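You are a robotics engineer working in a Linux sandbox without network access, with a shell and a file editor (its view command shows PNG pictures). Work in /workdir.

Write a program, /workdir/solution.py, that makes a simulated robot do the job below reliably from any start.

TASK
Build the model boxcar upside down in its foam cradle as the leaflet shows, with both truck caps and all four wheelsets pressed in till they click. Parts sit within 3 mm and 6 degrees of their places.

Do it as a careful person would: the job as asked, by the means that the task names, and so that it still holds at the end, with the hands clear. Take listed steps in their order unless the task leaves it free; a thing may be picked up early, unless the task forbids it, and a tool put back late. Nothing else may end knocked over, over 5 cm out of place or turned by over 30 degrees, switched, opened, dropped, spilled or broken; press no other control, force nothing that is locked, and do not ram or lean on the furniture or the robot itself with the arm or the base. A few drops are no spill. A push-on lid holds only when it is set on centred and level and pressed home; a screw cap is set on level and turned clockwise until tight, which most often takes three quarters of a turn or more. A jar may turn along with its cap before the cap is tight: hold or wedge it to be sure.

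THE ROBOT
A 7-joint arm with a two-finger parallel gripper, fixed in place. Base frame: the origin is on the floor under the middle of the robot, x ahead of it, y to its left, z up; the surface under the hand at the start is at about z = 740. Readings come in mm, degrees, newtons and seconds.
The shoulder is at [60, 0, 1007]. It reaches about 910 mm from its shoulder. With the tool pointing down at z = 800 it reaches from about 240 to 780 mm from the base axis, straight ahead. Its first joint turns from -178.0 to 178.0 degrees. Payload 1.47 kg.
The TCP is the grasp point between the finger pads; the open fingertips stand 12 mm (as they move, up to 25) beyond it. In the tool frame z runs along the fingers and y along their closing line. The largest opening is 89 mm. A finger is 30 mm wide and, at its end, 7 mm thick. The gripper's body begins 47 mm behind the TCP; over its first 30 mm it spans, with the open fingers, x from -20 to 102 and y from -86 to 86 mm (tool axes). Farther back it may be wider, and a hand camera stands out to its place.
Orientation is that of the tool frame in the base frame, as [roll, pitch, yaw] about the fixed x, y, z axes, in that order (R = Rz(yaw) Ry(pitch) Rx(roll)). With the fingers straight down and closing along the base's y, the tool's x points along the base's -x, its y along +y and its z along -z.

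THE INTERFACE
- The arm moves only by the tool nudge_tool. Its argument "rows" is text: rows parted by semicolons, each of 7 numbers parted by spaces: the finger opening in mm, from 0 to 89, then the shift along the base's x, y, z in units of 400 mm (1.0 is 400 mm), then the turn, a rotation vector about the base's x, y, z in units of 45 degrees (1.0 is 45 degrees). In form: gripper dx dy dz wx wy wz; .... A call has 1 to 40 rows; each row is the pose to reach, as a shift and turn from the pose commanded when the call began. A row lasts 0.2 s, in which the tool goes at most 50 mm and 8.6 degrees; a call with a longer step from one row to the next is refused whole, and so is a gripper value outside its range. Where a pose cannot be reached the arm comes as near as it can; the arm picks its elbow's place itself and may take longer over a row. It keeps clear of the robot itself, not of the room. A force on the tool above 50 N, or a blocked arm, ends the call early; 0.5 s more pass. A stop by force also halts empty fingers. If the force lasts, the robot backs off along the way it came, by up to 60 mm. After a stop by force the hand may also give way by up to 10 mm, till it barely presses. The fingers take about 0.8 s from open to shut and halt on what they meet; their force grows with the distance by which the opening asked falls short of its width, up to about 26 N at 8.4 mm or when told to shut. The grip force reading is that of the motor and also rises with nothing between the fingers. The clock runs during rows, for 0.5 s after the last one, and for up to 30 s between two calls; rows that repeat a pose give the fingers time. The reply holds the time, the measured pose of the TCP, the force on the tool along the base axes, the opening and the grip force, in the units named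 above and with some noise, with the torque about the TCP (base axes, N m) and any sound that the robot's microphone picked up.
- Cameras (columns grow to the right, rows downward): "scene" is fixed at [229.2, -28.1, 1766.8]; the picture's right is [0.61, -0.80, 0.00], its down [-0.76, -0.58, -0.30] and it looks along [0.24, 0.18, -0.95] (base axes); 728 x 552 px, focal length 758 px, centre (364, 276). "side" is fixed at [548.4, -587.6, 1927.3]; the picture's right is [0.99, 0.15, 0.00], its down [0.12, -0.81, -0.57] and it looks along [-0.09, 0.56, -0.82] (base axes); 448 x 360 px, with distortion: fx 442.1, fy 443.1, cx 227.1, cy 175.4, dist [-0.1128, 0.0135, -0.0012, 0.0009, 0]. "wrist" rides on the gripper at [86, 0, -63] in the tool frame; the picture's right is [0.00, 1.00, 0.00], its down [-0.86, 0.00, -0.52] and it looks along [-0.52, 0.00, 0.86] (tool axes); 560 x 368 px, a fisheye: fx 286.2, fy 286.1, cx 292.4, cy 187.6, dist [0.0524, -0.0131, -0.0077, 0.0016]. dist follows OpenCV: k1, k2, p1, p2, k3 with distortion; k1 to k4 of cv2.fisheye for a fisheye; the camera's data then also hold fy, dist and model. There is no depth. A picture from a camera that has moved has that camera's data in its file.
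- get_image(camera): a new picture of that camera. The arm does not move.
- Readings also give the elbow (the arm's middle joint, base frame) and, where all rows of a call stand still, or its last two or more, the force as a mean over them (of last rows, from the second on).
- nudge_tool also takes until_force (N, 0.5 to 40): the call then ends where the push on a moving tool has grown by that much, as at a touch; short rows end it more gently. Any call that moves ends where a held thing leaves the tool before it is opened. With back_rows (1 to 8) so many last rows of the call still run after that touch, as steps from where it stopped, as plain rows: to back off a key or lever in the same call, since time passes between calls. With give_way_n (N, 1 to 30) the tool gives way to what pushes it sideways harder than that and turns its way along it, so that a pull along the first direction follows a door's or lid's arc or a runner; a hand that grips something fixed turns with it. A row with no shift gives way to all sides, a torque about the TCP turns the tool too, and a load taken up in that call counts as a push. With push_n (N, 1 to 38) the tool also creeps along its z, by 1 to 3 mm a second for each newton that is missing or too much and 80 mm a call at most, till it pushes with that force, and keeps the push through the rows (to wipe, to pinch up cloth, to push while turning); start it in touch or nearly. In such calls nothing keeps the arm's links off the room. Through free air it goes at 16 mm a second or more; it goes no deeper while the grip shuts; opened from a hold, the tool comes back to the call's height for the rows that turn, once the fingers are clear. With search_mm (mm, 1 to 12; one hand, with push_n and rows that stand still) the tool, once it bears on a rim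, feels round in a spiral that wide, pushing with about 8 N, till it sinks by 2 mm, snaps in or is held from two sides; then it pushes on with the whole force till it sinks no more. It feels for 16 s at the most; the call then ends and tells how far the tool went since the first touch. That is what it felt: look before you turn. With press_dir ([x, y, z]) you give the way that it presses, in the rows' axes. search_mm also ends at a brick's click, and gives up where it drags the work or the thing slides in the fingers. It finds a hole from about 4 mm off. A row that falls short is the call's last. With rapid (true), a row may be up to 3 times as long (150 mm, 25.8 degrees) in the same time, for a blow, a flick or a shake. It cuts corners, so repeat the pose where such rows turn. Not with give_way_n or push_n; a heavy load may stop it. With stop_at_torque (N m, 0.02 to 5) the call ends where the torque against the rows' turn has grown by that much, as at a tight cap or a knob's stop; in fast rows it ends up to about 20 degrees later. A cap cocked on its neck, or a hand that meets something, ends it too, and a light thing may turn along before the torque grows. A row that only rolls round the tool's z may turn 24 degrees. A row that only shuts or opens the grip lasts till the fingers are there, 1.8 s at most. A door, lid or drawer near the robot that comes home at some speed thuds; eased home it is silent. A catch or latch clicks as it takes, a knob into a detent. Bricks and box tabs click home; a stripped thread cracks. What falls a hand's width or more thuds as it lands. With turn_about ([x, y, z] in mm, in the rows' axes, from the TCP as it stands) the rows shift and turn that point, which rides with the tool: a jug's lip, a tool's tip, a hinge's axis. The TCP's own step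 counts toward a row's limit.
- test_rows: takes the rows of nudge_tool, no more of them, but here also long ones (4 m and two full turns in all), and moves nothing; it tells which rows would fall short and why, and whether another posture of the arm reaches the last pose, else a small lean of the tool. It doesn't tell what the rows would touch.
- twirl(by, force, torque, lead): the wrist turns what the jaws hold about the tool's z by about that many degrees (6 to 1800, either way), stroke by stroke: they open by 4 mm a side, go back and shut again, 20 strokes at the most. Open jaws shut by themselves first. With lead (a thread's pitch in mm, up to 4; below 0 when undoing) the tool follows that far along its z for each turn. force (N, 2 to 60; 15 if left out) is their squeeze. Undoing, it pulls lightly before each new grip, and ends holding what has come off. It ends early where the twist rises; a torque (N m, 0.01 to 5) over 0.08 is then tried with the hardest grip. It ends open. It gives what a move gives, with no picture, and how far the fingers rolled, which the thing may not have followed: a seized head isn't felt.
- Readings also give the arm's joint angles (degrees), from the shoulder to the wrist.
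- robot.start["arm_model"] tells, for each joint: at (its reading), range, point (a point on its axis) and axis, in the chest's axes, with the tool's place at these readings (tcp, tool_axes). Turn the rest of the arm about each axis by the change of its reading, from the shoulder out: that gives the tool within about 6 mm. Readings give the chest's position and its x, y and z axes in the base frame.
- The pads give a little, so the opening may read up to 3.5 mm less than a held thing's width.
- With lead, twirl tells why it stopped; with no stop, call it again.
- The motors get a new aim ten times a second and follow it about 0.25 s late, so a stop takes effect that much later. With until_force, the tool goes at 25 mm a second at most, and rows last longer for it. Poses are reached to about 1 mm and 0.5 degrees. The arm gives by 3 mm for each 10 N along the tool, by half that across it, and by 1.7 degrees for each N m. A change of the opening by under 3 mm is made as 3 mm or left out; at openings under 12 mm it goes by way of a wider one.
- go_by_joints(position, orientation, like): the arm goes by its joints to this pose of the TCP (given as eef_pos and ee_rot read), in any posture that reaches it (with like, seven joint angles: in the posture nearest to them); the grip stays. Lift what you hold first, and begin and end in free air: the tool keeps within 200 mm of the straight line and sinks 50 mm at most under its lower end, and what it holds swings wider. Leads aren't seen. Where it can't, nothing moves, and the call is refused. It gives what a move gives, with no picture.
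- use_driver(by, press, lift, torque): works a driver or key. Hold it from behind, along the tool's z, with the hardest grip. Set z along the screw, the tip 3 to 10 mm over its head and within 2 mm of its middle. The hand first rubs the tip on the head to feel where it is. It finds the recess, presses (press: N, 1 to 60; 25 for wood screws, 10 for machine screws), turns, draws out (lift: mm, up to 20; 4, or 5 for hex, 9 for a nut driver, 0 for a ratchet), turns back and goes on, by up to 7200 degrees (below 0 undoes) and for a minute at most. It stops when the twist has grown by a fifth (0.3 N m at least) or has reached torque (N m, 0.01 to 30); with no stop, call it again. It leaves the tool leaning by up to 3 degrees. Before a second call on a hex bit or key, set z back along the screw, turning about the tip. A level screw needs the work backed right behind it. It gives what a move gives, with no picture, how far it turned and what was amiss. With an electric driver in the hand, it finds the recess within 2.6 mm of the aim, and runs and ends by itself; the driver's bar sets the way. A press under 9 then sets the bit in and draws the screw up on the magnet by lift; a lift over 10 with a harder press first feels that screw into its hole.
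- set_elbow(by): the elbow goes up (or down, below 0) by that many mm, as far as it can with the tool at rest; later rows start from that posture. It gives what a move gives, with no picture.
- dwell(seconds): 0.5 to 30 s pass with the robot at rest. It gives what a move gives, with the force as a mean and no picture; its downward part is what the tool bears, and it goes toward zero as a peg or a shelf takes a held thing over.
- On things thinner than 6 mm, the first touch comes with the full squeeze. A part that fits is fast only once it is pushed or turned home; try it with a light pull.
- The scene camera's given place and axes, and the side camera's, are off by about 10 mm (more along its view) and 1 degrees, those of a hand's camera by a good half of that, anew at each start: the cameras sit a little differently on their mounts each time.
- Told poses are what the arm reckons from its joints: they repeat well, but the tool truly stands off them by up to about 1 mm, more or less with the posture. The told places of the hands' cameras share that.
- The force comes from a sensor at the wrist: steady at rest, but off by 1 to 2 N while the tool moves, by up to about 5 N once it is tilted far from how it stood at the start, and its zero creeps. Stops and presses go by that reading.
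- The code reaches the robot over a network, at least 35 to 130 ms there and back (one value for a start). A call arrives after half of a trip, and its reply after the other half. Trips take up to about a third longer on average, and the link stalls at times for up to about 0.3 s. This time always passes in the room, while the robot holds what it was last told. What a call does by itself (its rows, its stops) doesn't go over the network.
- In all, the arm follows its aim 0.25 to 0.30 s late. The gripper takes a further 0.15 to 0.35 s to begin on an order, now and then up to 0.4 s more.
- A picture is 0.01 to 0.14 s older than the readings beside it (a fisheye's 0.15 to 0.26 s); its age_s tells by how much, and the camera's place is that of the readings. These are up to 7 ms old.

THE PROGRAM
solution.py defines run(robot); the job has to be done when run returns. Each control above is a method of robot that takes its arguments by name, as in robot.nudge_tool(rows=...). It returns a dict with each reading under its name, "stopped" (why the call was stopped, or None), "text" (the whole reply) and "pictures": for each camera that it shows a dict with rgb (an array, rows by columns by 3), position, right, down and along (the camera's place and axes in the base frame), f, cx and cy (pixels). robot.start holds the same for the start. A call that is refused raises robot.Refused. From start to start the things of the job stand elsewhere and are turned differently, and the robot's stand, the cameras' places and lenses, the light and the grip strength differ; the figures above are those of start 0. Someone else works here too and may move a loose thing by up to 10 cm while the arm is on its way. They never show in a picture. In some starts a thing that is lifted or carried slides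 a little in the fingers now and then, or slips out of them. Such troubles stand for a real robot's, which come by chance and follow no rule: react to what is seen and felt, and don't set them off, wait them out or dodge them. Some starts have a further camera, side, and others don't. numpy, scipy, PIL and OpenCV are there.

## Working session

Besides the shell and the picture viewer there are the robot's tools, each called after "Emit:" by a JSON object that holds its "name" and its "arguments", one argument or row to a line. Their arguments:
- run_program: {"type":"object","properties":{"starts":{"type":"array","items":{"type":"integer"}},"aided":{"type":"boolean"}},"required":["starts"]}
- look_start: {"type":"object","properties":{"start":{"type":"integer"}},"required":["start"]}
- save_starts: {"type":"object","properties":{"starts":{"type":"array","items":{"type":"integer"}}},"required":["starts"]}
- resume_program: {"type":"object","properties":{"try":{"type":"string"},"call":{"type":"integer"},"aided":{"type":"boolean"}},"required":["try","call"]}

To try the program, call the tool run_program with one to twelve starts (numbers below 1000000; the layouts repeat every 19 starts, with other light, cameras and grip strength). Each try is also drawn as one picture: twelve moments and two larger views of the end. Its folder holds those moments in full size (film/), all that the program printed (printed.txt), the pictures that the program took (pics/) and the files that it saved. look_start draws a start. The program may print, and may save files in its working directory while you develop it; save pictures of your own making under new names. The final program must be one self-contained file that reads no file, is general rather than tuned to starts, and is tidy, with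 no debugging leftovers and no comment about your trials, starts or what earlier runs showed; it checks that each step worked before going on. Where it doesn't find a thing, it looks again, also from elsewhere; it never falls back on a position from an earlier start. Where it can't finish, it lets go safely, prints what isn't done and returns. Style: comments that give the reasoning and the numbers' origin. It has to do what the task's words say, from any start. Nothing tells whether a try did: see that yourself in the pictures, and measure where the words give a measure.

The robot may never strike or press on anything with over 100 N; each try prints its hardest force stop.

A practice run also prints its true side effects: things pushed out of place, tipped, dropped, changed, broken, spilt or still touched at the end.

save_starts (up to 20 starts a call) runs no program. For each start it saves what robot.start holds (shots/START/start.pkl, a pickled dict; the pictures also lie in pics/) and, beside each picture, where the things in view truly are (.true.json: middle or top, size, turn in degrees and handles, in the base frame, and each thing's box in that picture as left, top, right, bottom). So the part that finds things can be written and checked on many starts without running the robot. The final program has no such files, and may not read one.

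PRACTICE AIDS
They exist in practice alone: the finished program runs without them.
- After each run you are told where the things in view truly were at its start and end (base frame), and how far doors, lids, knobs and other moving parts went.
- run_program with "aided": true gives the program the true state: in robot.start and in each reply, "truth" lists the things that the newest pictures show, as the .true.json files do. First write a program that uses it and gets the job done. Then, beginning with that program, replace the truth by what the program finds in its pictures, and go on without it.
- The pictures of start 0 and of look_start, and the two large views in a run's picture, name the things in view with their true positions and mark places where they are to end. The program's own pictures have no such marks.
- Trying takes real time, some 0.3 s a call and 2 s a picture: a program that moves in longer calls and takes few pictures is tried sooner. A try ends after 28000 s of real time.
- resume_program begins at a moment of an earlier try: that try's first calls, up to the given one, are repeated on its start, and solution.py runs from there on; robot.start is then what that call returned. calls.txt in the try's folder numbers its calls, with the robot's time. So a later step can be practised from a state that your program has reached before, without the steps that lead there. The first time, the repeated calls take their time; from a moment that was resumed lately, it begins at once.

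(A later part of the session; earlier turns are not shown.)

```bash
cd /workdir && cat src/g_pilot.py src/h_find.py
```

```text
# ---------------------------------------------------------------- ways over the bench

class Thing:
    """A part of the kit where it was last seen. It is askew unless it stands upright on the table."""

    def __init__(self, kind, T, score=1.0, fitted=False):
        self.kind, self.T, self.score, self.fitted = kind, T, score, fitted
        self.askew = self.seen_round = False

    def middle(self):
        return apply(self.T, self.kind.middle)

    def blocks(self):
        return placed(self.T, blocks_of(self.kind.shape))

    def overlaps(self, other):
        """Whether the two can't both be there. Parts may lie on the holder."""
        if (self.kind is HOLDER) != (other.kind is HOLDER):
            return False
        twins = self.kind is other.kind and norm(self.middle() - other.middle()) < 10
        return twins or clearance(self.blocks(), other.blocks()) < -3


class Bench:
    """What is known of the workplace."""

    def __init__(self, body):
        self.set_body(body)
        self.leaflet = None
        self.things = []

    def set_body(self, body):
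        # The wall is on the far side from the robot.
        if apply(inv(body), SHOULDER)[1] > 0:
            body = body @ flat(yaw=180)
        self.body, self.frame = body, body @ flat(z=-BODY_HEIGHT)
        self.level = self.frame[2, 3]
        xs, ys = (np.arange(low + 5, high, 15.0) for low, high in zip(TABLE_LOW, TABLE_HIGH))
        self.cells = apply(self.frame, grid_of(xs, ys))
        self.unseen = np.ones(self.cells.shape[:2])

    def leaflet_blocks(self):
        if self.leaflet is None:  # till it is measured, all the room behind the cradle is its own
            return leaflet_blocks(self.frame @ flat(y=45), spare=120)
        return leaflet_blocks(self.leaflet)

    def fixed_blocks(self):
        return np.vstack([placed(self.frame, np.vstack([[TABLE_TOP], CRADLE, FURNITURE])), self.leaflet_blocks()])

    def blocks(self, without=()):
        return np.vstack([self.fixed_blocks()] + [t.blocks() for t in self.things if t not in without])

    def loose(self, kind):
        return [thing for thing in self.things if thing.kind is kind and not thing.fitted]

    def forget(self, thing):
        self.things = [other for other in self.things if other is not thing]

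    def over_table(self, points, margin=0.0):
        xy = apply(inv(self.frame), points)[..., :2]
        return (xy > TABLE_LOW + margin).all(-1) & (xy < TABLE_HIGH - margin).all(-1)


def least(values, floor):
    """The least of the values, or None as soon as one is under the floor."""
    result = np.inf
    for value in values:
        if value < floor:
            return None
        result = min(result, value)
    return result


class Pilot:
    """Takes the hand, and what it holds, from place to place without touching anything."""

    def __init__(self, arm, bench):
        self.arm, self.bench = arm, bench
        self.held, self.in_hand = None, None  # the thing, and its pose in the tool's frame

    def gap(self, posture, opening, obstacles):
        moving = posture.blocks(opening)
        if self.held:
            moving = np.vstack([moving, placed(posture.tool @ self.in_hand, blocks_of(self.held.kind.shape))])
        return clearance(moving, obstacles)

    def ways(self, start, goal):
        """Lists of corners, straight over or by way of the bench's front, the best first."""
        def raised(T, height):
            return shifted(T, max(0.0, self.bench.level + height - T[2, 3]) * UP)

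        def plumb(T):
            """The tool swung upright under the wrist."""
            return pose((T[:3, 3] - 247 * T[:3, 2]) * [1, 1, 0] + T[2, 3] * UP, downward(swing_and_heading(T)[1]))

        def in_front(T, height, y):
            x = np.clip(apply(inv(self.bench.frame), T[:3, 3])[0], -250, 250)
            return pose(apply(self.bench.frame, (x, y, height)), plumb(T)[:3, :3])

        def cost(corners):
            # A part is carried low, so that it has not far to fall.
            places = np.array([T[:3, 3] for T in [start] + corners])
            heights = (places[1:, 2] + places[:-1, 2]) / 2 - self.bench.level
            return norm(np.diff(places, axis=0)) @ (heights - 45 if self.held else np.ones(len(heights)))

        ways = []
        # With the TCP 72 mm up, the fingertips and a held part pass over all that lies on the table.
        for height in (72, 90, 110, 135, 170, 220):
            first, last = raised(start, height), raised(goal, height)
            ways += [[first, last, goal], [first, plumb(first), plumb(last), last, goal]]
            for y in (-85, -140):
                leave = [in_front(start, first[2, 3] - self.bench.level, y), in_front(start, height, y)]
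                enter = [in_front(goal, height, y), in_front(goal, last[2, 3] - self.bench.level, y)]
                ways += [[first, *between, last, goal] for between in (enter, leave, leave + enter)]
        return sorted(ways, key=cost)

    def route(self, goal, opening):
        """The rows of the best way that is clear and in reach, or None."""
        arm, obstacles = self.arm, self.bench.blocks(without=[self.held])
        ends = Posture(arm.aim), Posture(goal)
        tight = min(12.0, *(self.gap(posture, opening, obstacles) - 1 for posture in ends))
        refused = 0
        for corners in self.ways(arm.aim, goal):
            rows = []
            for a, b in zip([arm.aim] + corners, corners):
                if np.allclose(a, b, atol=1e-3):
                    continue
                wound = None if rows else arm.wound
                # The hand turns only with 12 mm to spare; it enters and leaves a tight spot straight and slowly.
                turns = norm(untwist(inv(a) @ b)[3:]) > 8
                gap = least((self.gap(posture, opening, obstacles) if posture.sound or not ends[0].sound else -99
                             for posture in map(Posture, stride(a, b, 10, wound))), 12 if turns else tight)
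                if gap is None:
                    break
                rows += stride(a, b, 32 if gap >= 12 else 14, wound) + [b]  # the repeat keeps the corner from being cut
            else:
                if not rows or arm.can_follow(rows):
                    return rows + [goal]
                refused += 1
                if refused == 3:
                    break
        return None

    def travel(self, goal, opening=None):
        """Goes there by a clear way, if there is one, and tells whether it arrived."""
        arm = self.arm
        for _ in range(3):
            self.raise_elbow()
            rows = self.route(goal, arm.width if opening is None else min(opening, arm.width))
            if rows is None:
                return False
            if opening is not None and opening < arm.opening:
                arm.jaws(opening)
            if arm.follow(rows):
                if opening is not None and opening != arm.opening:
                    arm.jaws(opening)
                return True
            # The robot tells of a lost part up to a call late, which is no reason to stay.
            if self.held or "left the tool" not in str(arm.stopped):
                break
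        return False

    def raise_elbow(self):
        """The arm lets its elbow drift sideways, but ways are planned for an elbow that is up."""
        if abs(cross(UP, Posture(self.arm.tool).outward) @ (self.arm.elbow - SHOULDER)) > 45:
            self.arm.note(self.arm.robot.set_elbow(by=100))

    def leave_shelving(self):
        """The hand may start among the shelves, behind their front post. It swings out round that."""
        poses = [self.arm.aim]
        while True:
            x, y, _ = apply(inv(self.bench.frame), poses[-1][:3, 3])
            if x > -250:
                break
            way = cross(Posture(poses[-1]).outward, UP) if y > -150 and x < -320 else self.bench.frame[:3, 0]
            poses.append(shifted(poses[-1], 15 * way))
        self.arm.follow(poses[1:])

    def viewpoints(self, point, distance, heading=None, side=UP):
        """Poses that show this point, best first: from that side, with the camera towards that heading."""
        camera = self.arm.mount.T[:3, 3]
        wish = swing_and_heading(self.arm.aim)[1] if heading is None else heading
        outward = np.cross(unit((point - SHOULDER) * [1, 1, 0]), UP)
        options = []
        for turn, pitch, lean in itertools.product(range(0, 360, 30), (0, 20), (0, 15, 30)):
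            axes = Rotation.from_rotvec(lean * outward, degrees=True).as_matrix()
            axes = axes @ downward(wish + turn) @ spin("y", pitch)
            for aside in (0,) if side is UP else (0, -25, 25):
                # The fingers leave the picture free from -6 to 43 degrees off the tool's z.
                sight = axes @ spin("x", aside) @ spin("y", -20) @ UP
                slant = np.degrees(np.arccos(min(1, -sight @ side)))
                cost = slant + 0.3 * lean + abs(wrap(turn)) * (0.05 if heading is None else 0.5)
                options.append((cost, pose(point - distance * sight - axes @ camera, axes)))
        obstacles = self.bench.blocks(without=[self.held])
        for _, T in sorted(options, key=lambda option: option[0]):
            posture = Posture(T)
            if posture.sound and abs(posture.wind) < 135 and self.gap(posture, 89, obstacles) > 20:
                yield T

    def look_at(self, point, distance, heading=None, side=UP):
        """A picture of this point from about so far away, or None where the hand can't get to see it."""
        for T in itertools.islice(self.viewpoints(point, distance, heading, side), 4):
            if self.travel(T, 89):
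                return self.arm.look()
        return None


# ---------------------------------------------------------------- finding things

def ramp(values, low, high):
    return np.clip((values - low) / (high - low), 0, 1)


def grid_of(xs, ys):
    return np.dstack(np.broadcast_arrays(xs[None, :], ys[:, None], 0.0))


def plan_view(view, image, points):
    """A picture's values at a grid of points, and which of them the picture shows."""
    local = apply(inv(view.camera()), points)
    uv = view.project(local).astype(np.float32)
    shown = view.framed(uv) & (unit(local)[..., 2] > 0.4)
    return cv2.remap(image, uv, None, cv2.INTER_LINEAR), shown


def redness(view):
    """0 on the table, the cradle and paper, 1 on the body's paint, whatever the colour cast."""
    r, g = view.rgb[..., 0] + 10, view.rgb[..., 1] + 10
    excess = (r - g) / (r + g)
    return ramp(excess - np.median(excess), 0.08, 0.25).astype(np.float32)


def red_oblong(views, height):
    """Where the views agree best on a red patch of the body's size at this height: (pose, score)."""
    xs, ys, step = np.arange(-300, 900, 4.0), np.arange(-900, 900, 4.0), 4.0
    points = grid_of(xs, ys) + height * UP
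    red = sum(np.multiply(*plan_view(view, redness(view), points)) for view in views)
    around = grid_of(*[np.arange(-38, 39) * step] * 2)
    best = (None, -np.inf)
    for yaw in range(-90, 90, 5):
        x, y, _ = np.moveaxis(abs(around @ spin("z", yaw)), -1, 0)
        inside = (x < 114) & (y < 28)
        rim = (x < 134) & (y < 48) & ~inside
        scores = cv2.filter2D(red, -1, inside / inside.sum() - rim / rim.sum(), borderType=cv2.BORDER_CONSTANT)
        if scores.max() > best[1]:
            best = (pose(points.reshape(-1, 3)[scores.argmax()], spin("z", yaw)), scores.max())
    return best


def body_in(view, near):
    """The body's pose as this one view has it, or None. It is first fitted to the red alone."""
    T, score = red_oblong([view], near[2, 3])
    if score < 0.4 or norm(T[:3, 3] - near[:3, 3]) > 90:
        return None
    T = T @ flat(yaw=180 * round(wrap(yaw_of(near) - yaw_of(T)) / 180))
    guess = Guess(T, [30, 30, 12, 0.6, 0.6, 10])
    in_red = copy.copy(view)
    in_red.tones = 60 * redness(view)[..., None]
    fit([Sighting(in_red, BODY, guess)], [guess], (24, 16, 10, 6, 4))
    sighting = Sighting(view, BODY, guess)
    fit([sighting], [guess], (3, 2, 1.5))
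    return guess.T if sighting.agreement() > 0.5 else None


def calibrate(found, mount, near):
    """Fits the camera's mount and the body's pose, at its height, to (view, body in the camera's frame)s."""
    body = Guess(near, [30, 30, 0.001, 0.001, 0.001, 10])
    for view, seen in found:
        # Each view starts where it matches. Its slack is then drawn in to what the arm may be off by.
        view.slack = Guess(np.eye(4), [0.4, 0.4, 0.4, 0.05, 0.05, 0.05])
        view.slack.T = inv(view.tool) @ body.T @ inv(seen) @ inv(mount.T)
    sightings = [Sighting(view, BODY, body) for view, _ in found]
    fit(sightings, [body, mount] + [view.slack for view, _ in found], (2, 2, 2, 1.5, 1.5))
    return body.T, min(s.agreement() for s in sightings)


def hidden(points, eye, blocks):
    """Which points have one of the blocks between themselves and the eye."""
    result = np.zeros(points.shape[:-1], bool)
    for middle, *halves in blocks:
        to_block = np.linalg.inv(halves).astype(np.float32)
        start = (eye - middle).astype(np.float32) @ to_block
        run = (points - eye).astype(np.float32) @ to_block + 1e-9
        t0, t1 = (-1 - start) / run, (1 - start) / run
        result |= np.maximum(np.minimum(t0, t1).max(-1), 0) < np.minimum(np.maximum(t0, t1).min(-1), 1)
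    return result


def fingers_in(view):
    return placed(view.tool, [bounds(s) for s in finger_screen(round(view.opening)).blanks])


def line_score(view, points, along):
    """How well each point lies on an edge of the picture that runs in its direction: 0 to 1."""
    tensor, shown = plan_view(view, view.tensor, points)
    normals = unit(view.pixels(points + along) - view.pixels(points))[..., ::-1] * [1, -1]
    return shown * sharpness(tensor, normals, 2) ** 6


SWELL = np.array([[1.0], [1.015], [1.07], [1.05]])  # takes in the cradle's dark rim


def find_leaflet(views, bench):
    """The leaflet's foot, and whether it has no rival. At each of its lower corners three straight edges meet."""
    corners, merits, cradle = [], [], placed(bench.frame, CRADLE * SWELL)
    for side in SIDES:
        spots = grid_of(side * np.arange(60, 360, 2.0), np.arange(42, 130, 2.0)).reshape(-1, 3)
        scores = 1.0
        for way, length in (((-side, 0, 0), 70), ((0, 1, 0), 110), (LEAFLET_LEAN[:3, 2], 150)):
            points = apply(bench.frame, spots[:, None] + np.outer(np.linspace(4, length, 16), way))
            scores *= 0.1 + sum(line_score(view, points, bench.frame[:3, :3] @ way)
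                                * ~hidden(points + UP, view.camera()[:3, 3], cradle) for view in views).mean(1)
        best = np.argsort(scores)[-500:]
        corners.append(spots[best])
        merits.append(scores[best])
    spans = corners[1][None] - corners[0][:, None]
    pairs = np.outer(*merits) * (abs(norm(spans) - LEAFLET_WIDTH) < 3)
    left, right = np.unravel_index(pairs.argmax(), pairs.shape)
    rival = pairs[norm(corners[0] - corners[0][left]) > 15].max()
    middle, (x, y, _) = (corners[0][left] + corners[1][right]) / 2, spans[left, right]
    return bench.frame @ flat(*middle, np.degrees(np.arctan2(y, x))), pairs.max() > 2 * rival


class Plan:
    """A picture laid flat on the table, as maps of how it differs from the bare table's colour."""

    STEP, HEIGHT = 1.5, 6.0

    def __init__(self, view, bench):
        self.view, self.yaw, eye = view, yaw_of(bench.frame), view.camera()[:3, 3]
        x, y, z = apply(inv(bench.frame), eye)
        xs, ys = (np.arange(max(low - 12, at - 1.3 * z), min(high + 12, at + 1.3 * z), self.STEP)
                  for at, low, high in zip((x, y), TABLE_LOW, TABLE_HIGH))
        self.points = apply(bench.frame, grid_of(xs, ys) + self.HEIGHT * UP)
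        logs, shown = plan_view(view, np.log(cv2.GaussianBlur(view.rgb, (0, 0), 0.7) + 6), self.points)
        shown &= unit(eye - self.points)[..., 2] > 0.6
        shown[shown] = ~hidden(self.points[shown], eye, fingers_in(view))
        self.framed = shown.copy()
        fixed = np.vstack([placed(bench.frame, np.vstack([CRADLE * SWELL, FURNITURE[2:]])), bench.leaflet_blocks()])
        shown[shown] = ~hidden(self.points[shown], eye, fixed)
        self.shown, self.open = shown, shown.copy()
        # The table's edge and the cradle's rim are dark lines like an axle, so no part is sought on them.
        self.inner = bench.over_table(self.points, 6) & (abs(apply(inv(bench.frame), self.points)[..., :2]) > (132, 47)).any(-1)
        r, g, b = np.moveaxis(logs, -1, 0)
        tints = np.dstack([g, r - g, b - (r + g) / 2])
        # The table's own colour: first its median, then a local mean over what is near that median.
        table = shown & bench.over_table(self.points, 3)
        usual = np.median(tints[table], axis=0) if table.any() else np.zeros(3)
        bare = (table & (abs(tints - usual) < (0.8, 0.05, 0.06)).all(-1)).astype(np.float32)[..., None]
        sums = cv2.GaussianBlur(np.dstack([tints * bare, bare]), (0, 0), 8)
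        self.tints = tints - (sums[..., :3] + 0.01 * usual) / (sums[..., 3:] + 0.01)
        light, red, blue = np.moveaxis(self.tints, -1, 0)
        grey, dark = ramp(blue, 0.05, 0.12), ramp(-light, 0.2, 0.7)
        self.maps = {UNDERFRAME: grey * dark, TRUCK: grey * ramp(-light, 0.1, 0.4),
                     WEIGHT: ramp(blue, 0.03, 0.09) * ramp(light, -0.9, -0.5), CAP: ramp(blue, 0.02, 0.08) * ramp(light, -0.25, 0.05),
                     COUPLER: ramp(red, 0.17, 0.3) * ramp(-light, 0.1, 0.3), WHEELSET: dark * ramp(-red, -0.25, -0.15),
                     HOLDER: ramp(-blue, 0.08, 0.15) * ramp(light, -0.6, -0.3)}

    def shows(self, points, steepness):
        """Which spots of the table are in the picture, seen from at least so steeply above (a sine)."""
        corner = self.points[0, 0]
        j, i, _ = np.moveaxis(np.round((points - corner) @ spin("z", self.yaw) / self.STEP).astype(int), -1, 0)
        inside = (i >= 0) & (i < self.shown.shape[0]) & (j >= 0) & (j < self.shown.shape[1])
        steep = unit(self.view.camera()[:3, 3] - points)[..., 2] > steepness
        return inside & steep & self.shown[i * inside, j * inside]

    def worth(self, thing):
        """How far this picture is to be trusted on a thing: all of it in view, from above and near."""
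        ray = self.view.camera()[:3, 3] - thing.middle()
        whole = self.shows(apply(thing.T, thing.kind.shape.corners), 0).mean()
        return whole * unit(ray)[2] ** 0.5 * (200 / max(norm(ray), 200)) ** 0.3

    def strike_out(self, thing):
        """Takes a thing that has been recognised out of the maps."""
        blocks, eye = thing.blocks(), self.view.camera()[:3, 3]
        blocks[:, 1:] += 2 * unit(blocks[:, 1:])
        near = norm(self.points - thing.middle()) < norm(thing.kind.high - thing.kind.low)
        self.open[near] &= ~hidden(2 * self.points[near] - eye, eye, blocks)  # sight lines run on to the table

    def seeds(self, kind):
        """Poses where the kind's outline from above matches its map best, with scores up to 1."""
        values = (self.maps[kind] * self.open).astype(np.float32)
        yaws = np.arange(0, kind.period or 1, 4 if kind in (UNDERFRAME, HOLDER) else 10)
        scores = np.array([cv2.filter2D(values, -1, stencil(kind, yaw), borderType=cv2.BORDER_CONSTANT)
                           for yaw in yaws])
        best = scores.max(0) * self.inner
        for _ in range(2 * kind.count + 2):
            at = np.unravel_index(best.argmax(), best.shape)
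            if best[at] < 0.25:
                return
            yaw = self.yaw + yaws[scores[:, at[0], at[1]].argmax()]
            yield flat(*self.points[at] - self.HEIGHT * UP, yaw) @ flat(-kind.middle[0], 0, -kind.low[2]), best[at]
            best[norm(self.points - self.points[at]) < 14] = 0


@functools.lru_cache(None)
def stencil(kind, yaw):
    """Weights that add up what lies within a part's outline from above and take off its rim."""
    reach = int(norm((kind.high - kind.middle)[:2]) / Plan.STEP) + 5
    points = grid_of(*[np.arange(-reach, reach + 1) * Plan.STEP] * 2) @ spin("z", yaw) + kind.middle - 50 * UP
    # A wheelset's bright wheels may be of any shade, so only its axle counts.
    solids = kind.shape.solids
    inside, whole = (np.any([s.hides(points.reshape(-1, 3), 1e5 * UP) for s in some], axis=0).reshape(points.shape[:2])
                     for some in (solids[:1] if kind is WHEELSET else solids, solids))
    near, far = (cv2.dilate(mask.astype(np.uint8), cv2.getStructuringElement(cv2.MORPH_ELLIPSE, (n, n))) > 0
                 for mask, n in ((whole, 3), (inside, 9)))
    rim = far & ~near
    return (inside / inside.sum() - rim / rim.sum()).astype(np.float32)


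@functools.lru_cache(None)
def moves_within(x, y, turn):
    return [flat(dx, dy, 0, yaw) for dx in np.arange(-x, x + 1) for dy in np.arange(-y, y + 1)
            for yaw in np.unique(np.linspace(-turn, turn, 5))]


def settle(view, kind, T):
    """Fits a part that lies on the table, from about this pose: (pose, agreement of its outline)."""
    # A wheelset may lie with one wheel up on its wooden holder.
    spread = [4, 4, 1.5, 5, 0.01, 10] if kind is WHEELSET else [4, 4, 0.3, 0.01, 0.01, 10]
    sighting, size = Sighting(view, kind.shape, Guess(T, spread)), kind.high - kind.low
    sighting.hunt(moves_within(max(7, size[0] // 14), 6, min(kind.period, 360 / norm(size) * 1.2)))
    return sighting.guess.T, sighting.agreement()


def fit_in_hand(view, kind, planned):
    """The sighting of a held part. The pads set its middle, roll and heading; along them it may have slid."""
    small, reach = kind in (CAP, WHEELSET), max(8, kind.high[0] // 4)
    guess = Guess(planned, [4, 0.4, 0.3 if small else 1, 0.3, 0.3 if small else 1, 2 if kind is COUPLER else 0.3])
    sighting = Sighting(view, kind.shape, guess, held=True)
    sighting.hunt([flat(x, 0, -z) for x in np.arange(-reach, reach + 0.1, 0.5) for z in range(0, 1 if small else 9, 2)], 4)
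    # The picture doesn't tell how far away a small part is. A grasp is right to within 2 mm along
    # the pads, so a part that seems further off than that has slid up or down instead.
    along = (inv(planned) @ guess.T)[0, 3]
    if small and abs(along) > 2.5:
        eye = apply(inv(guess.T), view.mount.T[:3, 3])
        guess.T = guess.prior = guess.T @ pose(eye * -along / eye[0])
    return sighting


def spot(plan, bench):
    """The loose things that one picture shows."""
    view, things = plan.view, []
    for kind in KINDS:
        for T, match in plan.seeds(kind):
            # A coupler's two ends look much alike from afar.
            ends = [T, T @ flat(2 * kind.middle[0], yaw=180)] if kind is COUPLER else [T]
            T, agreement = max((settle(view, kind, end) for end in ends), key=lambda result: result[1])
            thing = Thing(kind, T, agreement * min(1.0, match / 0.6))
            if thing.score > 0.45 and bench.over_table(thing.middle(), -5):
                sure = thing.score > 0.65
                thing.score *= plan.worth(thing)
                if sure and kind is not HOLDER:
                    plan.strike_out(thing)
                if thing.score > 0.25:
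                    things.append(thing)
    return things


def notice(view, bench):
    """Brings what is known of the loose things up to date with a picture."""
    plan = Plan(view, bench)
    new = spot(plan, bench)
    bench.unseen[plan.shows(bench.cells, 0.75)] = 0
    old = [t for t in bench.things if not t.fitted]
    for thing in old[:]:
        twins = [t for t in new if t.kind is thing.kind and norm(t.middle() - thing.middle()) < 12]
        twin = max(twins, key=lambda t: t.score, default=None)
        if twin:
            new.remove(twin)
            if twin.score > 0.8 * thing.score:
                thing.T, thing.score = twin.T, twin.score
        elif plan.shows(apply(thing.T, thing.kind.shape.corners), 0.75).all():
            if settle(view, thing.kind, thing.T)[1] < 0.6 or thing.score < 0.5:
                old.remove(thing)
    kept = []
    for thing in sorted(old + new, key=lambda t: (-t.score * t.kind.bulk() ** 0.15)):
        if not any(thing.overlaps(other) for other in kept):
            kept.append(thing)
    bench.things = [t for t in bench.things if t.fitted] + kept
    return plan
```

```bash
cd /workdir && cat src/i_grasp.py src/i_stray.py src/j_survey.py
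```

```text
# ---------------------------------------------------------------- choosing a grasp

HOVER = 45.0  # the last picture of a part is taken from this far back along the fingers


class Grasp:
    """A way to take a part: the tool's pose in the part's frame, with the jaws shut on it.

    The tilt, about the closing line, gains reach and keeps the wrist from walls. The slide runs
    along the pads. With a skew, the pads meet the part at an angle. A part is fitted only from a
    square and upright grasp; the others serve to bring it to where there is room for that.
    """

    def __init__(self, kind, grip, turn, tilt, slide, skew):
        self.kind, self.grip, self.turn, self.skew = kind, grip, turn, skew
        self.dev = (grip.width, turn, tilt, slide, skew)
        axes, tip_to_tcp = downward(turn + skew) @ spin("y", tilt), flat(z=-tip_length(grip.width))
        first = grip is kind.grips[0]
        self.rolls = first and kind is WHEELSET  # a tilt about the axle leaves the hold as it is
        self.fits = first and not skew and abs(slide) < 10 and (self.rolls or not tilt)
        if self.rolls:
            in_tips = flat(slide, 0, -grip.point[2]) @ tip_to_tcp
            self.in_part = pose(turn=axes) @ in_tips
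            self.in_hand = inv(pose(turn=downward(turn)) @ in_tips)
            self.depth = grip.top - grip.point[2]
        else:
            # The lower corner of a tilted fingertip, 15 mm from its middle, has to stay off the floor.
            t = np.radians(tilt)
            height = max(grip.point[2], grip.floor + 15 * abs(np.sin(t)))
            self.in_part = flat(*grip.point[:2], height, turn + skew) @ flat(slide, yaw=-turn - skew)
            self.in_part = self.in_part @ pose(turn=axes) @ tip_to_tcp
            self.in_hand = inv(self.in_part) @ flat(yaw=turn * (kind is CAP))  # x runs along the pads
            self.depth = grip.top - height + slide * np.tan(t) if abs(slide) < 15 * np.cos(t) - 1.5 else 0
        # The pads' edges meet skewed faces sooner.
        s = np.radians(abs(skew))
        self.span = (grip.width + 30 * np.sin(s)) / np.cos(s)
        self.cost = (abs(tilt) * (0.3 if self.rolls else 1) + slide**2 / 6 + 2 * abs(skew)
                     + (0 if self.fits else 100 + 8 * max(0, 5 - self.depth)))

    def __str__(self): return 'w%g turn %d tilt %d slide %d skew %d' % self.dev

    def passes(self):
        """Whether the fingers get past the rest of the part."""
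        fingers = placed(self.in_part, finger_blocks(self.span + 6))
        return self.rolls or not self.skew or clearance(fingers, blocks_of(self.kind.shape)) > 1

    def tool(self, T):
        """The tool's pose for a part at T. Only a grip on both wheels follows a wheelset's lean."""
        if not self.rolls:
            T = flat(*apply(T, self.grip.point * [1, 1, 0]), yaw_of(T)) @ flat(*self.grip.point * [-1, -1, 0])
        return T @ self.in_part


@functools.lru_cache(None)
def grasps_of(kind):
    tilts, skews = (0, 12, -12, 24, -24, 34, 43, 50), (0,) if kind is CAP else (0, 15, -15, 30, -30, 45, -45)
    ways = list(itertools.product(tilts, (0, 5, -5, 9, -9, 12, -12), skews))
    options = [Grasp(kind, grip, turn, *how) for grip in kind.grips for turn in grip.turns
               for how in (ways[:1] if grip.exact else ways)]
    # Beyond 30 degrees of skew, only a thin wall is sure to swing in line with the pads.
    sound = [grasp for grasp in options if grasp.depth > 2.4 and (abs(grasp.skew) < 45 or grasp.grip.width < 10)]
    return sorted(sound, key=lambda grasp: grasp.cost)


def room_for(tool, opening, obstacles):
    """The least gap around the hand on its way in and up, or -inf where the arm can't do that."""
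    way = [tool @ flat(z=-back) for back in (0, HOVER / 2, HOVER)] + [shifted(tool, 30 * UP)]
    moving = []
    for posture in map(Posture, way):
        if opening > 89 or not posture.sound or abs(posture.wind) > 168:
            return -np.inf
        moving.append(posture.blocks(opening))
    return clearance(np.vstack(moving), obstacles)


def ranked_grasps(thing, bench, dearest=np.inf, without=()):
    """The few best grasps that have room, as (cost, grasp, opening)."""
    obstacles, options = bench.blocks(without=[thing, *without]), []
    for grasp in grasps_of(thing.kind):
        if grasp.cost > (options[3][0] if len(options) > 3 else dearest):
            break
        tool = grasp.tool(thing.T)
        for play in (12, 6):
            room = room_for(tool, grasp.span + play, obstacles)
            if room > 0.5 and grasp.passes:
                wind = abs(Posture(tool).wind)
                cost = grasp.cost + 8 * max(0, 3.3 - room) + 12 - play + 0.02 * wind + 2 * max(0, wind - 145)
                options = sorted(options + [(cost, grasp, grasp.span + play)], key=lambda option: option[0])
            if not -5 < room < 3:
                break
    return options[:4]


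def drags(thing, bench):
    """Ways to pull a part to open ground with the shut fingertips on its top: (tool, shift), the best first."""
    kind, obstacles = thing.kind, bench.blocks(without=[thing])
    beside, pulls = obstacles[1:], []  # all but the table
    snug = min(1.0, clearance(thing.blocks(), beside) - 0.5)
    for heading, length in itertools.product(range(0, 360, 15), (30, 50, 75)):
        shift = length * spin("z", heading)[:, 0]
        way = [Thing(kind, shifted(thing.T, t * shift)) for t in np.linspace(0.1, 1, 10)]
        gap = least((clearance(there.blocks(), beside, 70) for there in way), snug)
        if gap is not None and bench.over_table(way[-1].middle(), 25):
            reach = norm((way[-1].middle() - SHOULDER)[:2])
            pulls.append((clearance(way[-1].blocks(), beside, 70) - 0.3 * length - max(0, reach - 620), shift))
    tops = [middle + t * max(halves[:2], key=norm) + halves[2] for middle, *halves in blocks_of(kind.shape)
            for t in (0, -0.7, 0.7) if (middle + halves[2])[2] > kind.high[2] - 0.1]
    for tilts in ((0, 12, -12), (24, 34)):
        for _, shift in sorted(pulls, key=lambda pull: -pull[0])[:12]:
            for tilt, top, heading in itertools.product(tilts, tops, range(0, 360, 20)):
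                # A tilted fingertip bears with its lower edge.
                tool = pose(apply(thing.T, top), downward(heading) @ spin("y", tilt))
                tool = tool @ flat(14 * np.sign(tilt), 0, -tip_length(0))
                if least((room_for(shifted(tool, t * shift), 0, obstacles) for t in (0, 1, 0.5)), 2):
                    yield tool, shift


# ---------------------------------------------------------------- finding a part that lies any way up

FOAM = Shape([box(-125, 125, -39, 39, 0, 29)])
PAINTED = Shape([box(-114, 114, -28, 28, 29, BODY_HEIGHT)])


def grown(mask, cells):
    return cv2.dilate(mask.astype(np.uint8), np.ones((2 * cells + 1,) * 2)) > 0


def strangeness(plan, bench):
    """0 where the plan has the colour of what is known to be there, 1 where it has another."""
    eye = plan.view.camera()[:3, 3]
    layers = [(FOAM, bench.frame), (PAINTED, bench.frame)]
    layers += [(t.kind.shape, t.T) for t in sorted(bench.things, key=lambda t: t.middle()[2])]
    rays, front = unit(plan.points - eye), np.where(plan.shown & bench.over_table(plan.points, 3), 0, -1)
    for k, (shape, T) in enumerate(layers, 1):
        corners = unit(apply(T, shape.corners) - eye)
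        axis = unit(corners.mean(0))
        mask = plan.framed & (rays @ axis > (corners @ axis).min())
        mask[mask] = shape.hides(apply(inv(T), eye + 900 * rays[mask]), apply(inv(T), eye))
        front[mask] = k
    strange = (front >= 0).astype(np.float32)
    for k in np.unique(front[front >= 0]):
        usual, near = np.median(plan.tints[front == k], axis=0), grown(front == k, 2)
        light, red, blue = (plan.tints[near] - usual).T
        # Shadows and side faces are darker by up to a half, and a little paler.
        odd = np.max([ramp(light, 0.15, 0.3), ramp(-light, 0.6, 0.9),
                      ramp(np.hypot(red, blue) - 0.25 * norm(usual[1:]), 0.05, 0.11)], axis=0)
        strange[near] = np.minimum(strange[near], odd * (k == 0 or layers[k - 1][0] is not WHEELSET.shape))
    return cv2.medianBlur(strange, 3)


def votes_for(kind, plan, bench):
    """For a part speaks its own colour in a strange place; against it, a known thing of another colour."""
    strange = strangeness(plan, bench)
    alike = np.maximum(plan.maps[kind], strange * (kind is WHEELSET))
    votes = plan.framed * (strange * alike - (1 - alike) * (1 - 0.7 * strange))
    # A patch that is much wider than the part is something else.
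    around = cv2.GaussianBlur(np.maximum(votes, 0), (0, 0), 16 if kind is UNDERFRAME else 6)
    return (votes - 2 * np.maximum(around - 0.55, 0)).astype(np.float32)


class Hunt:
    """The search for a part's pose in pictures from several sides. Its poses are those of the part's middle."""

    def __init__(self, kind, views, bench):
        self.kind, self.bench, self.plans = kind, bench, [Plan(view, bench) for view in views]
        self.votes, self.tried = [votes_for(kind, plan, bench) for plan in self.plans], []
        self.rows = kind.shape.rows[RANDOM.permutation(len(kind.shape.rows))[:120]] - [kind.middle, *np.zeros((3, 3))]
        self.inner = self.rows[:, 0] - 0.8 * (self.rows[:, 2] + self.rows[:, 3])
        self.radii = np.sqrt((self.inner**2).mean(0).sum() - (self.inner**2).mean(0))  # about its three axes

    def colour(self, points, votes):
        """The mean vote of the pictures on these points."""
        total = 0
        for plan, vote in zip(self.plans, votes):
            eye, corner = plan.view.camera()[:3, 3], plan.points[0, 0]
            rays = (points - eye) @ spin("z", plan.yaw)
            cells = (rays * ((corner - eye)[2] / rays[..., 2:]) + (eye - corner) @ spin("z", plan.yaw)) / plan.STEP
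            total = total + cv2.remap(vote, cells[..., :2].astype(np.float32), None, cv2.INTER_LINEAR)
        return total / len(votes) - 0.3 * np.clip(self.bench.level - points[..., 2], 0, 5)

    def edges(self, poses):
        """How well the part's edges lie on edges of the pictures, in each of these poses."""
        total = 0
        for plan in self.plans:
            T = inv(plan.view.camera()) @ poses
            rows = np.einsum("nij,mkj->knmi", T[:, :3, :3], self.rows, optimize=True)
            points = rows[0] + T[:, None, :3, 3]
            uv = plan.view.project(points)
            normals = unit(plan.view.project(points + 0.1 * rows[1]) - uv)[..., ::-1] * [1, -1]
            faces = ((rows[2:] * points).sum(-1) < 0).sum(0)
            tensor = cv2.remap(plan.view.tensor, uv.astype(np.float32), None, cv2.INTER_LINEAR)
            total = total + (sharpness(tensor, normals, 20) ** 2 * np.choose(faces, (0, 1, 0.5))).mean(1)
        return total / len(self.plans)

    def merit(self, poses, votes, sharp):
        points = np.swapaxes(poses[:, :3, :3] @ self.inner[:120 if sharp else 60].T, 1, 2) + poses[:, None, :3, 3]
        return self.colour(points, votes).mean(1) + (2 * self.edges(poses) if sharp else 0)

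    def climb(self, poses, steps, blur, sharp):
        """Tries random moves of these sizes (mm) on each pose, and keeps what gains. The best come first."""
        votes = [cv2.GaussianBlur(vote, (0, 0), blur) for vote in self.votes]
        merits = self.merit(poses, votes, sharp)
        for step in steps:
            moves = RANDOM.normal(size=(len(poses), 6)) * (RANDOM.random((len(poses), 6)) < 0.5)
            tried = poses @ twists(moves * step * np.r_[1, 1, 1, np.degrees(1 / self.radii)])
            gains = self.merit(tried, votes, sharp) - merits
            poses[gains > 0], merits = tried[gains > 0], merits + np.maximum(gains, 0)
        return poses[np.argsort(-merits)]

    def distinct(self, poses, count, apart):
        """The first few of these poses that differ by so much."""
        spreads = poses[:, :3, :3] * self.inner.var(0) @ np.swapaxes(poses[:, :3, :3], 1, 2)
        marks = np.c_[poses[:, :3, 3], spreads.reshape(-1, 9) / self.radii.max()]
        kept, left = [], np.arange(len(poses))
        while len(left) and len(kept) < count:
            kept.append(left[0])
            left = left[norm(marks[left] - marks[left[0]]) > apart]
        return poses[kept]

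    def seeds(self, near, reach):
        """Random poses with a point of the part where the pictures agree on its colour."""
        steps = np.arange(-reach, reach, 3.0)
        floor = grid_of(near[0] + steps, near[1] + steps) + self.bench.level * UP
        points = np.vstack([floor + z * UP for z in np.arange(2, 100, 4.0)])
        chances = np.clip(self.colour(points, self.votes), 0.001, 1) ** 3 * self.bench.over_table(points)
        chances *= np.exp(-norm((points - near)[..., :2]) / 60)
        for place in self.tried:
            chances[norm((points - place)[..., :2]) < 45] *= 1e-3
        count = 12000
        poses = twists(np.c_[np.zeros((count, 5)), RANDOM.uniform(-180, 180, count)])
        # Most parts land about upright.
        poses[:, :3, :3] = poses[:, :3, :3] @ Rotation.from_quat(
            RANDOM.normal(size=(count, 4)) + RANDOM.choice([0, 8], (count, 1)) * [0, 0, 0, 1]).as_matrix()
        poses[:, :3, 3] = RANDOM.choice(points.reshape(-1, 3), count, p=(chances / chances.sum()).ravel())
        return poses @ twists(np.c_[-RANDOM.choice(self.inner, count), np.zeros((count, 3))])

    def judge(self, T, askew=True):
        """Fits the part from this pose to all the pictures: (merit, thing)."""
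        guess, sightings = Guess(T, [3, 3, 3, 8, 8, 8]), []
        known = [(t.kind.shape, t.T) for t in self.bench.things if norm(t.middle() - T[:3, 3]) < 60 + t.kind.high[0]]
        for plan in self.plans:
            screens = [Sighting(plan.view, shape, Guess(S, np.ones(6))) for shape, S in known + [(BODY, self.bench.body)]]
            sightings.append(Sighting(plan.view, self.kind.shape, guess, screens=screens))
        if not askew:
            guess.spread[2:5] = 0.3, 0.01, 0.01
        fit(sightings, [guess], (3, 2, 1.5, 1.5))
        evidence = sum(s.evidence() for s in sightings) / max(30, sum(s.share.sum() for s in sightings))
        colour = self.merit((guess.T @ pose(self.kind.middle))[None], self.votes, False)[0]
        thing = Thing(self.kind, self.kind.righted(guess.T), np.mean([s.agreement() for s in sightings]))
        thing.askew, thing.seen_round = askew, True
        self.dev.append((round(evidence, 2), round(colour, 2)))
        return evidence + 0.3 * colour, thing

    def find(self, near, reach):
        """The likeliest pose, by a random search on the colours and then on the edges: (merit, thing)."""
        self.dev = []
        poses = self.climb(self.seeds(near, reach), [], 2, False)[:1000]
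        poses = self.climb(poses, np.geomspace(5, 1, 50), 1, False)
        poses = self.climb(self.distinct(poses, 150, 2), np.geomspace(2, 0.5, 40), 0.5, True)
        # A part's outline looks much the same when it is turned over or end for end.
        turns = np.array([pose(turn=turn) for turn in Rotation.create_group("O").as_matrix()])
        poses = (self.distinct(poses, 8, 3)[:, None] @ turns).reshape(-1, 4, 4)
        poses = self.climb(poses, np.geomspace(3, 1, 30), 1, False)
        poses = self.climb(poses[:100], np.geomspace(2, 0.4, 70), 0.5, True)
        merit, thing = max((self.judge(T) for T in poses[:12] @ pose(-self.kind.middle)), key=lambda result: result[0])
        self.tried.append(thing.middle())
        # If it lies about upright on the table, it is likeliest to lie quite so.
        upright = flat(*thing.middle()[:2], self.bench.level, yaw_of(thing.T))
        upright = self.judge(upright @ flat(*-self.kind.middle[:2], -self.kind.low[2]), askew=False)
        return upright if upright[0] > merit - 0.03 else (merit, thing)
# ---------------------------------------------------------------- getting to know the bench

TABLE_HEIGHT = 740.0  # as told; the body is then touched to get its true height


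def first_glance(pictures):
    """The body's rough pose from the pictures of cameras that have not been calibrated."""
    views = [View(picture, told_pose(picture), Guess(np.eye(4), np.ones(6))) for picture in pictures]
    return red_oblong(views, TABLE_HEIGHT + BODY_HEIGHT)


def locate_body(arm):
    """Finds the body, and with it the true mount of the hand's camera: (pilot, views, body in each)."""
    body, _ = first_glance(arm.robot.start["pictures"].values())
    pilot, views, found = Pilot(arm, Bench(body)), [], []
    bench = pilot.bench
    pilot.leave_shelving()
    # Views from opposite sides tell an offset of the camera from an offset of the body.
    for distance, turn in ((260, 90), (190, 0), (190, 180), (260, 0), (260, 180)):
        view = pilot.look_at(bench.body[:3, 3], distance, yaw_of(bench.body) + turn)
        seen = body_in(view, bench.body) if view else None
        if seen is not None:
            if not found:
                bench.set_body(flat(*seen[:2, 3], bench.body[2, 3], yaw_of(seen)))
            found.append((view, inv(view.camera()) @ seen))
        if len(found) == 3:
            break
    else:
        raise Trouble("the boxcar's body was not found")
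    bench.set_body(calibrate(found, arm.mount, bench.body)[0])
    above = bench.body @ pose((0, 0, tip_length(0) + 12), downward(180))
    if not (pilot.travel(above, 0) and arm.feel(-22 * UP, TOUCH)):
        raise Trouble("the body could not be touched")
    touched = flat(*bench.body[:2, 3], arm.tool[2, 3] - tip_length(0), yaw_of(bench.body))
    arm.rise(30)
    arm.jaws(89)
    bench.set_body(calibrate(found, arm.mount, touched)[0])
    return pilot, found


def survey(pilot, found):
    """Looks over the whole table. The far views of the body also fix its heading better."""
    bench, views = pilot.bench, []
    # Six views from 270 mm cover the table; the first and the last take in the leaflet's corners.
    for x, y in ((-290, 80), (-280, -110), (-90, -120), (110, -120), (310, -110), (320, 80)):
        views.append(pilot.look_at(apply(bench.frame, (x, y, 0)), 270))
    views = [view for view in views if view]
    found = found + [(view, inv(view.camera()) @ bench.body) for view in views]
    bench.set_body(calibrate(found, pilot.arm.mount, bench.body)[0])
    views = [view for view, _ in found]
    for x, y, distance in ((-250, 40, 330), (250, 40, 330), (-200, 20, 230), (200, 20, 230)):
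        leaflet, sure = find_leaflet(views, bench)
        if sure:
            break
        view = pilot.look_at(apply(bench.frame, (x, y, 0)), distance)
        views += [view] if view else []
    bench.leaflet = leaflet
    for view in views[3:]:
        notice(view, bench)


def search(pilot, kind, near=None):
    """Looks where it hasn't looked, then everywhere again from nearer, till such a part is seen."""
    bench = pilot.bench
    if near is not None:
        bench.unseen[norm((bench.cells - near)[..., :2]) < 170] = 1
    for distance in (230, 250, 180):
        free = ~hidden(bench.cells + UP, bench.frame[:3, 3] + 1e5 * UP, bench.fixed_blocks())
        for _ in range(14):
            unseen = cv2.GaussianBlur(bench.unseen * free, (0, 0), 3) * bench.unseen * free
            if unseen.max() < 0.05:
                break
            if near is not None:
                unseen = unseen * np.exp(-norm((bench.cells - near)[..., :2]) / 80)
            point = bench.cells.reshape(-1, 3)[unseen.argmax()]
            bench.unseen[norm(bench.cells - point) < 40] = 0
            view = pilot.look_at(point, distance)
            if view:
                notice(view, bench)
            dbg('search', kind.name, apply(inv(bench.frame), point)[:2], len(bench.loose(kind)))
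            if bench.loose(kind):
                return
        bench.unseen[:] = 1
    raise Trouble(f"no loose {kind.name} was found")
```

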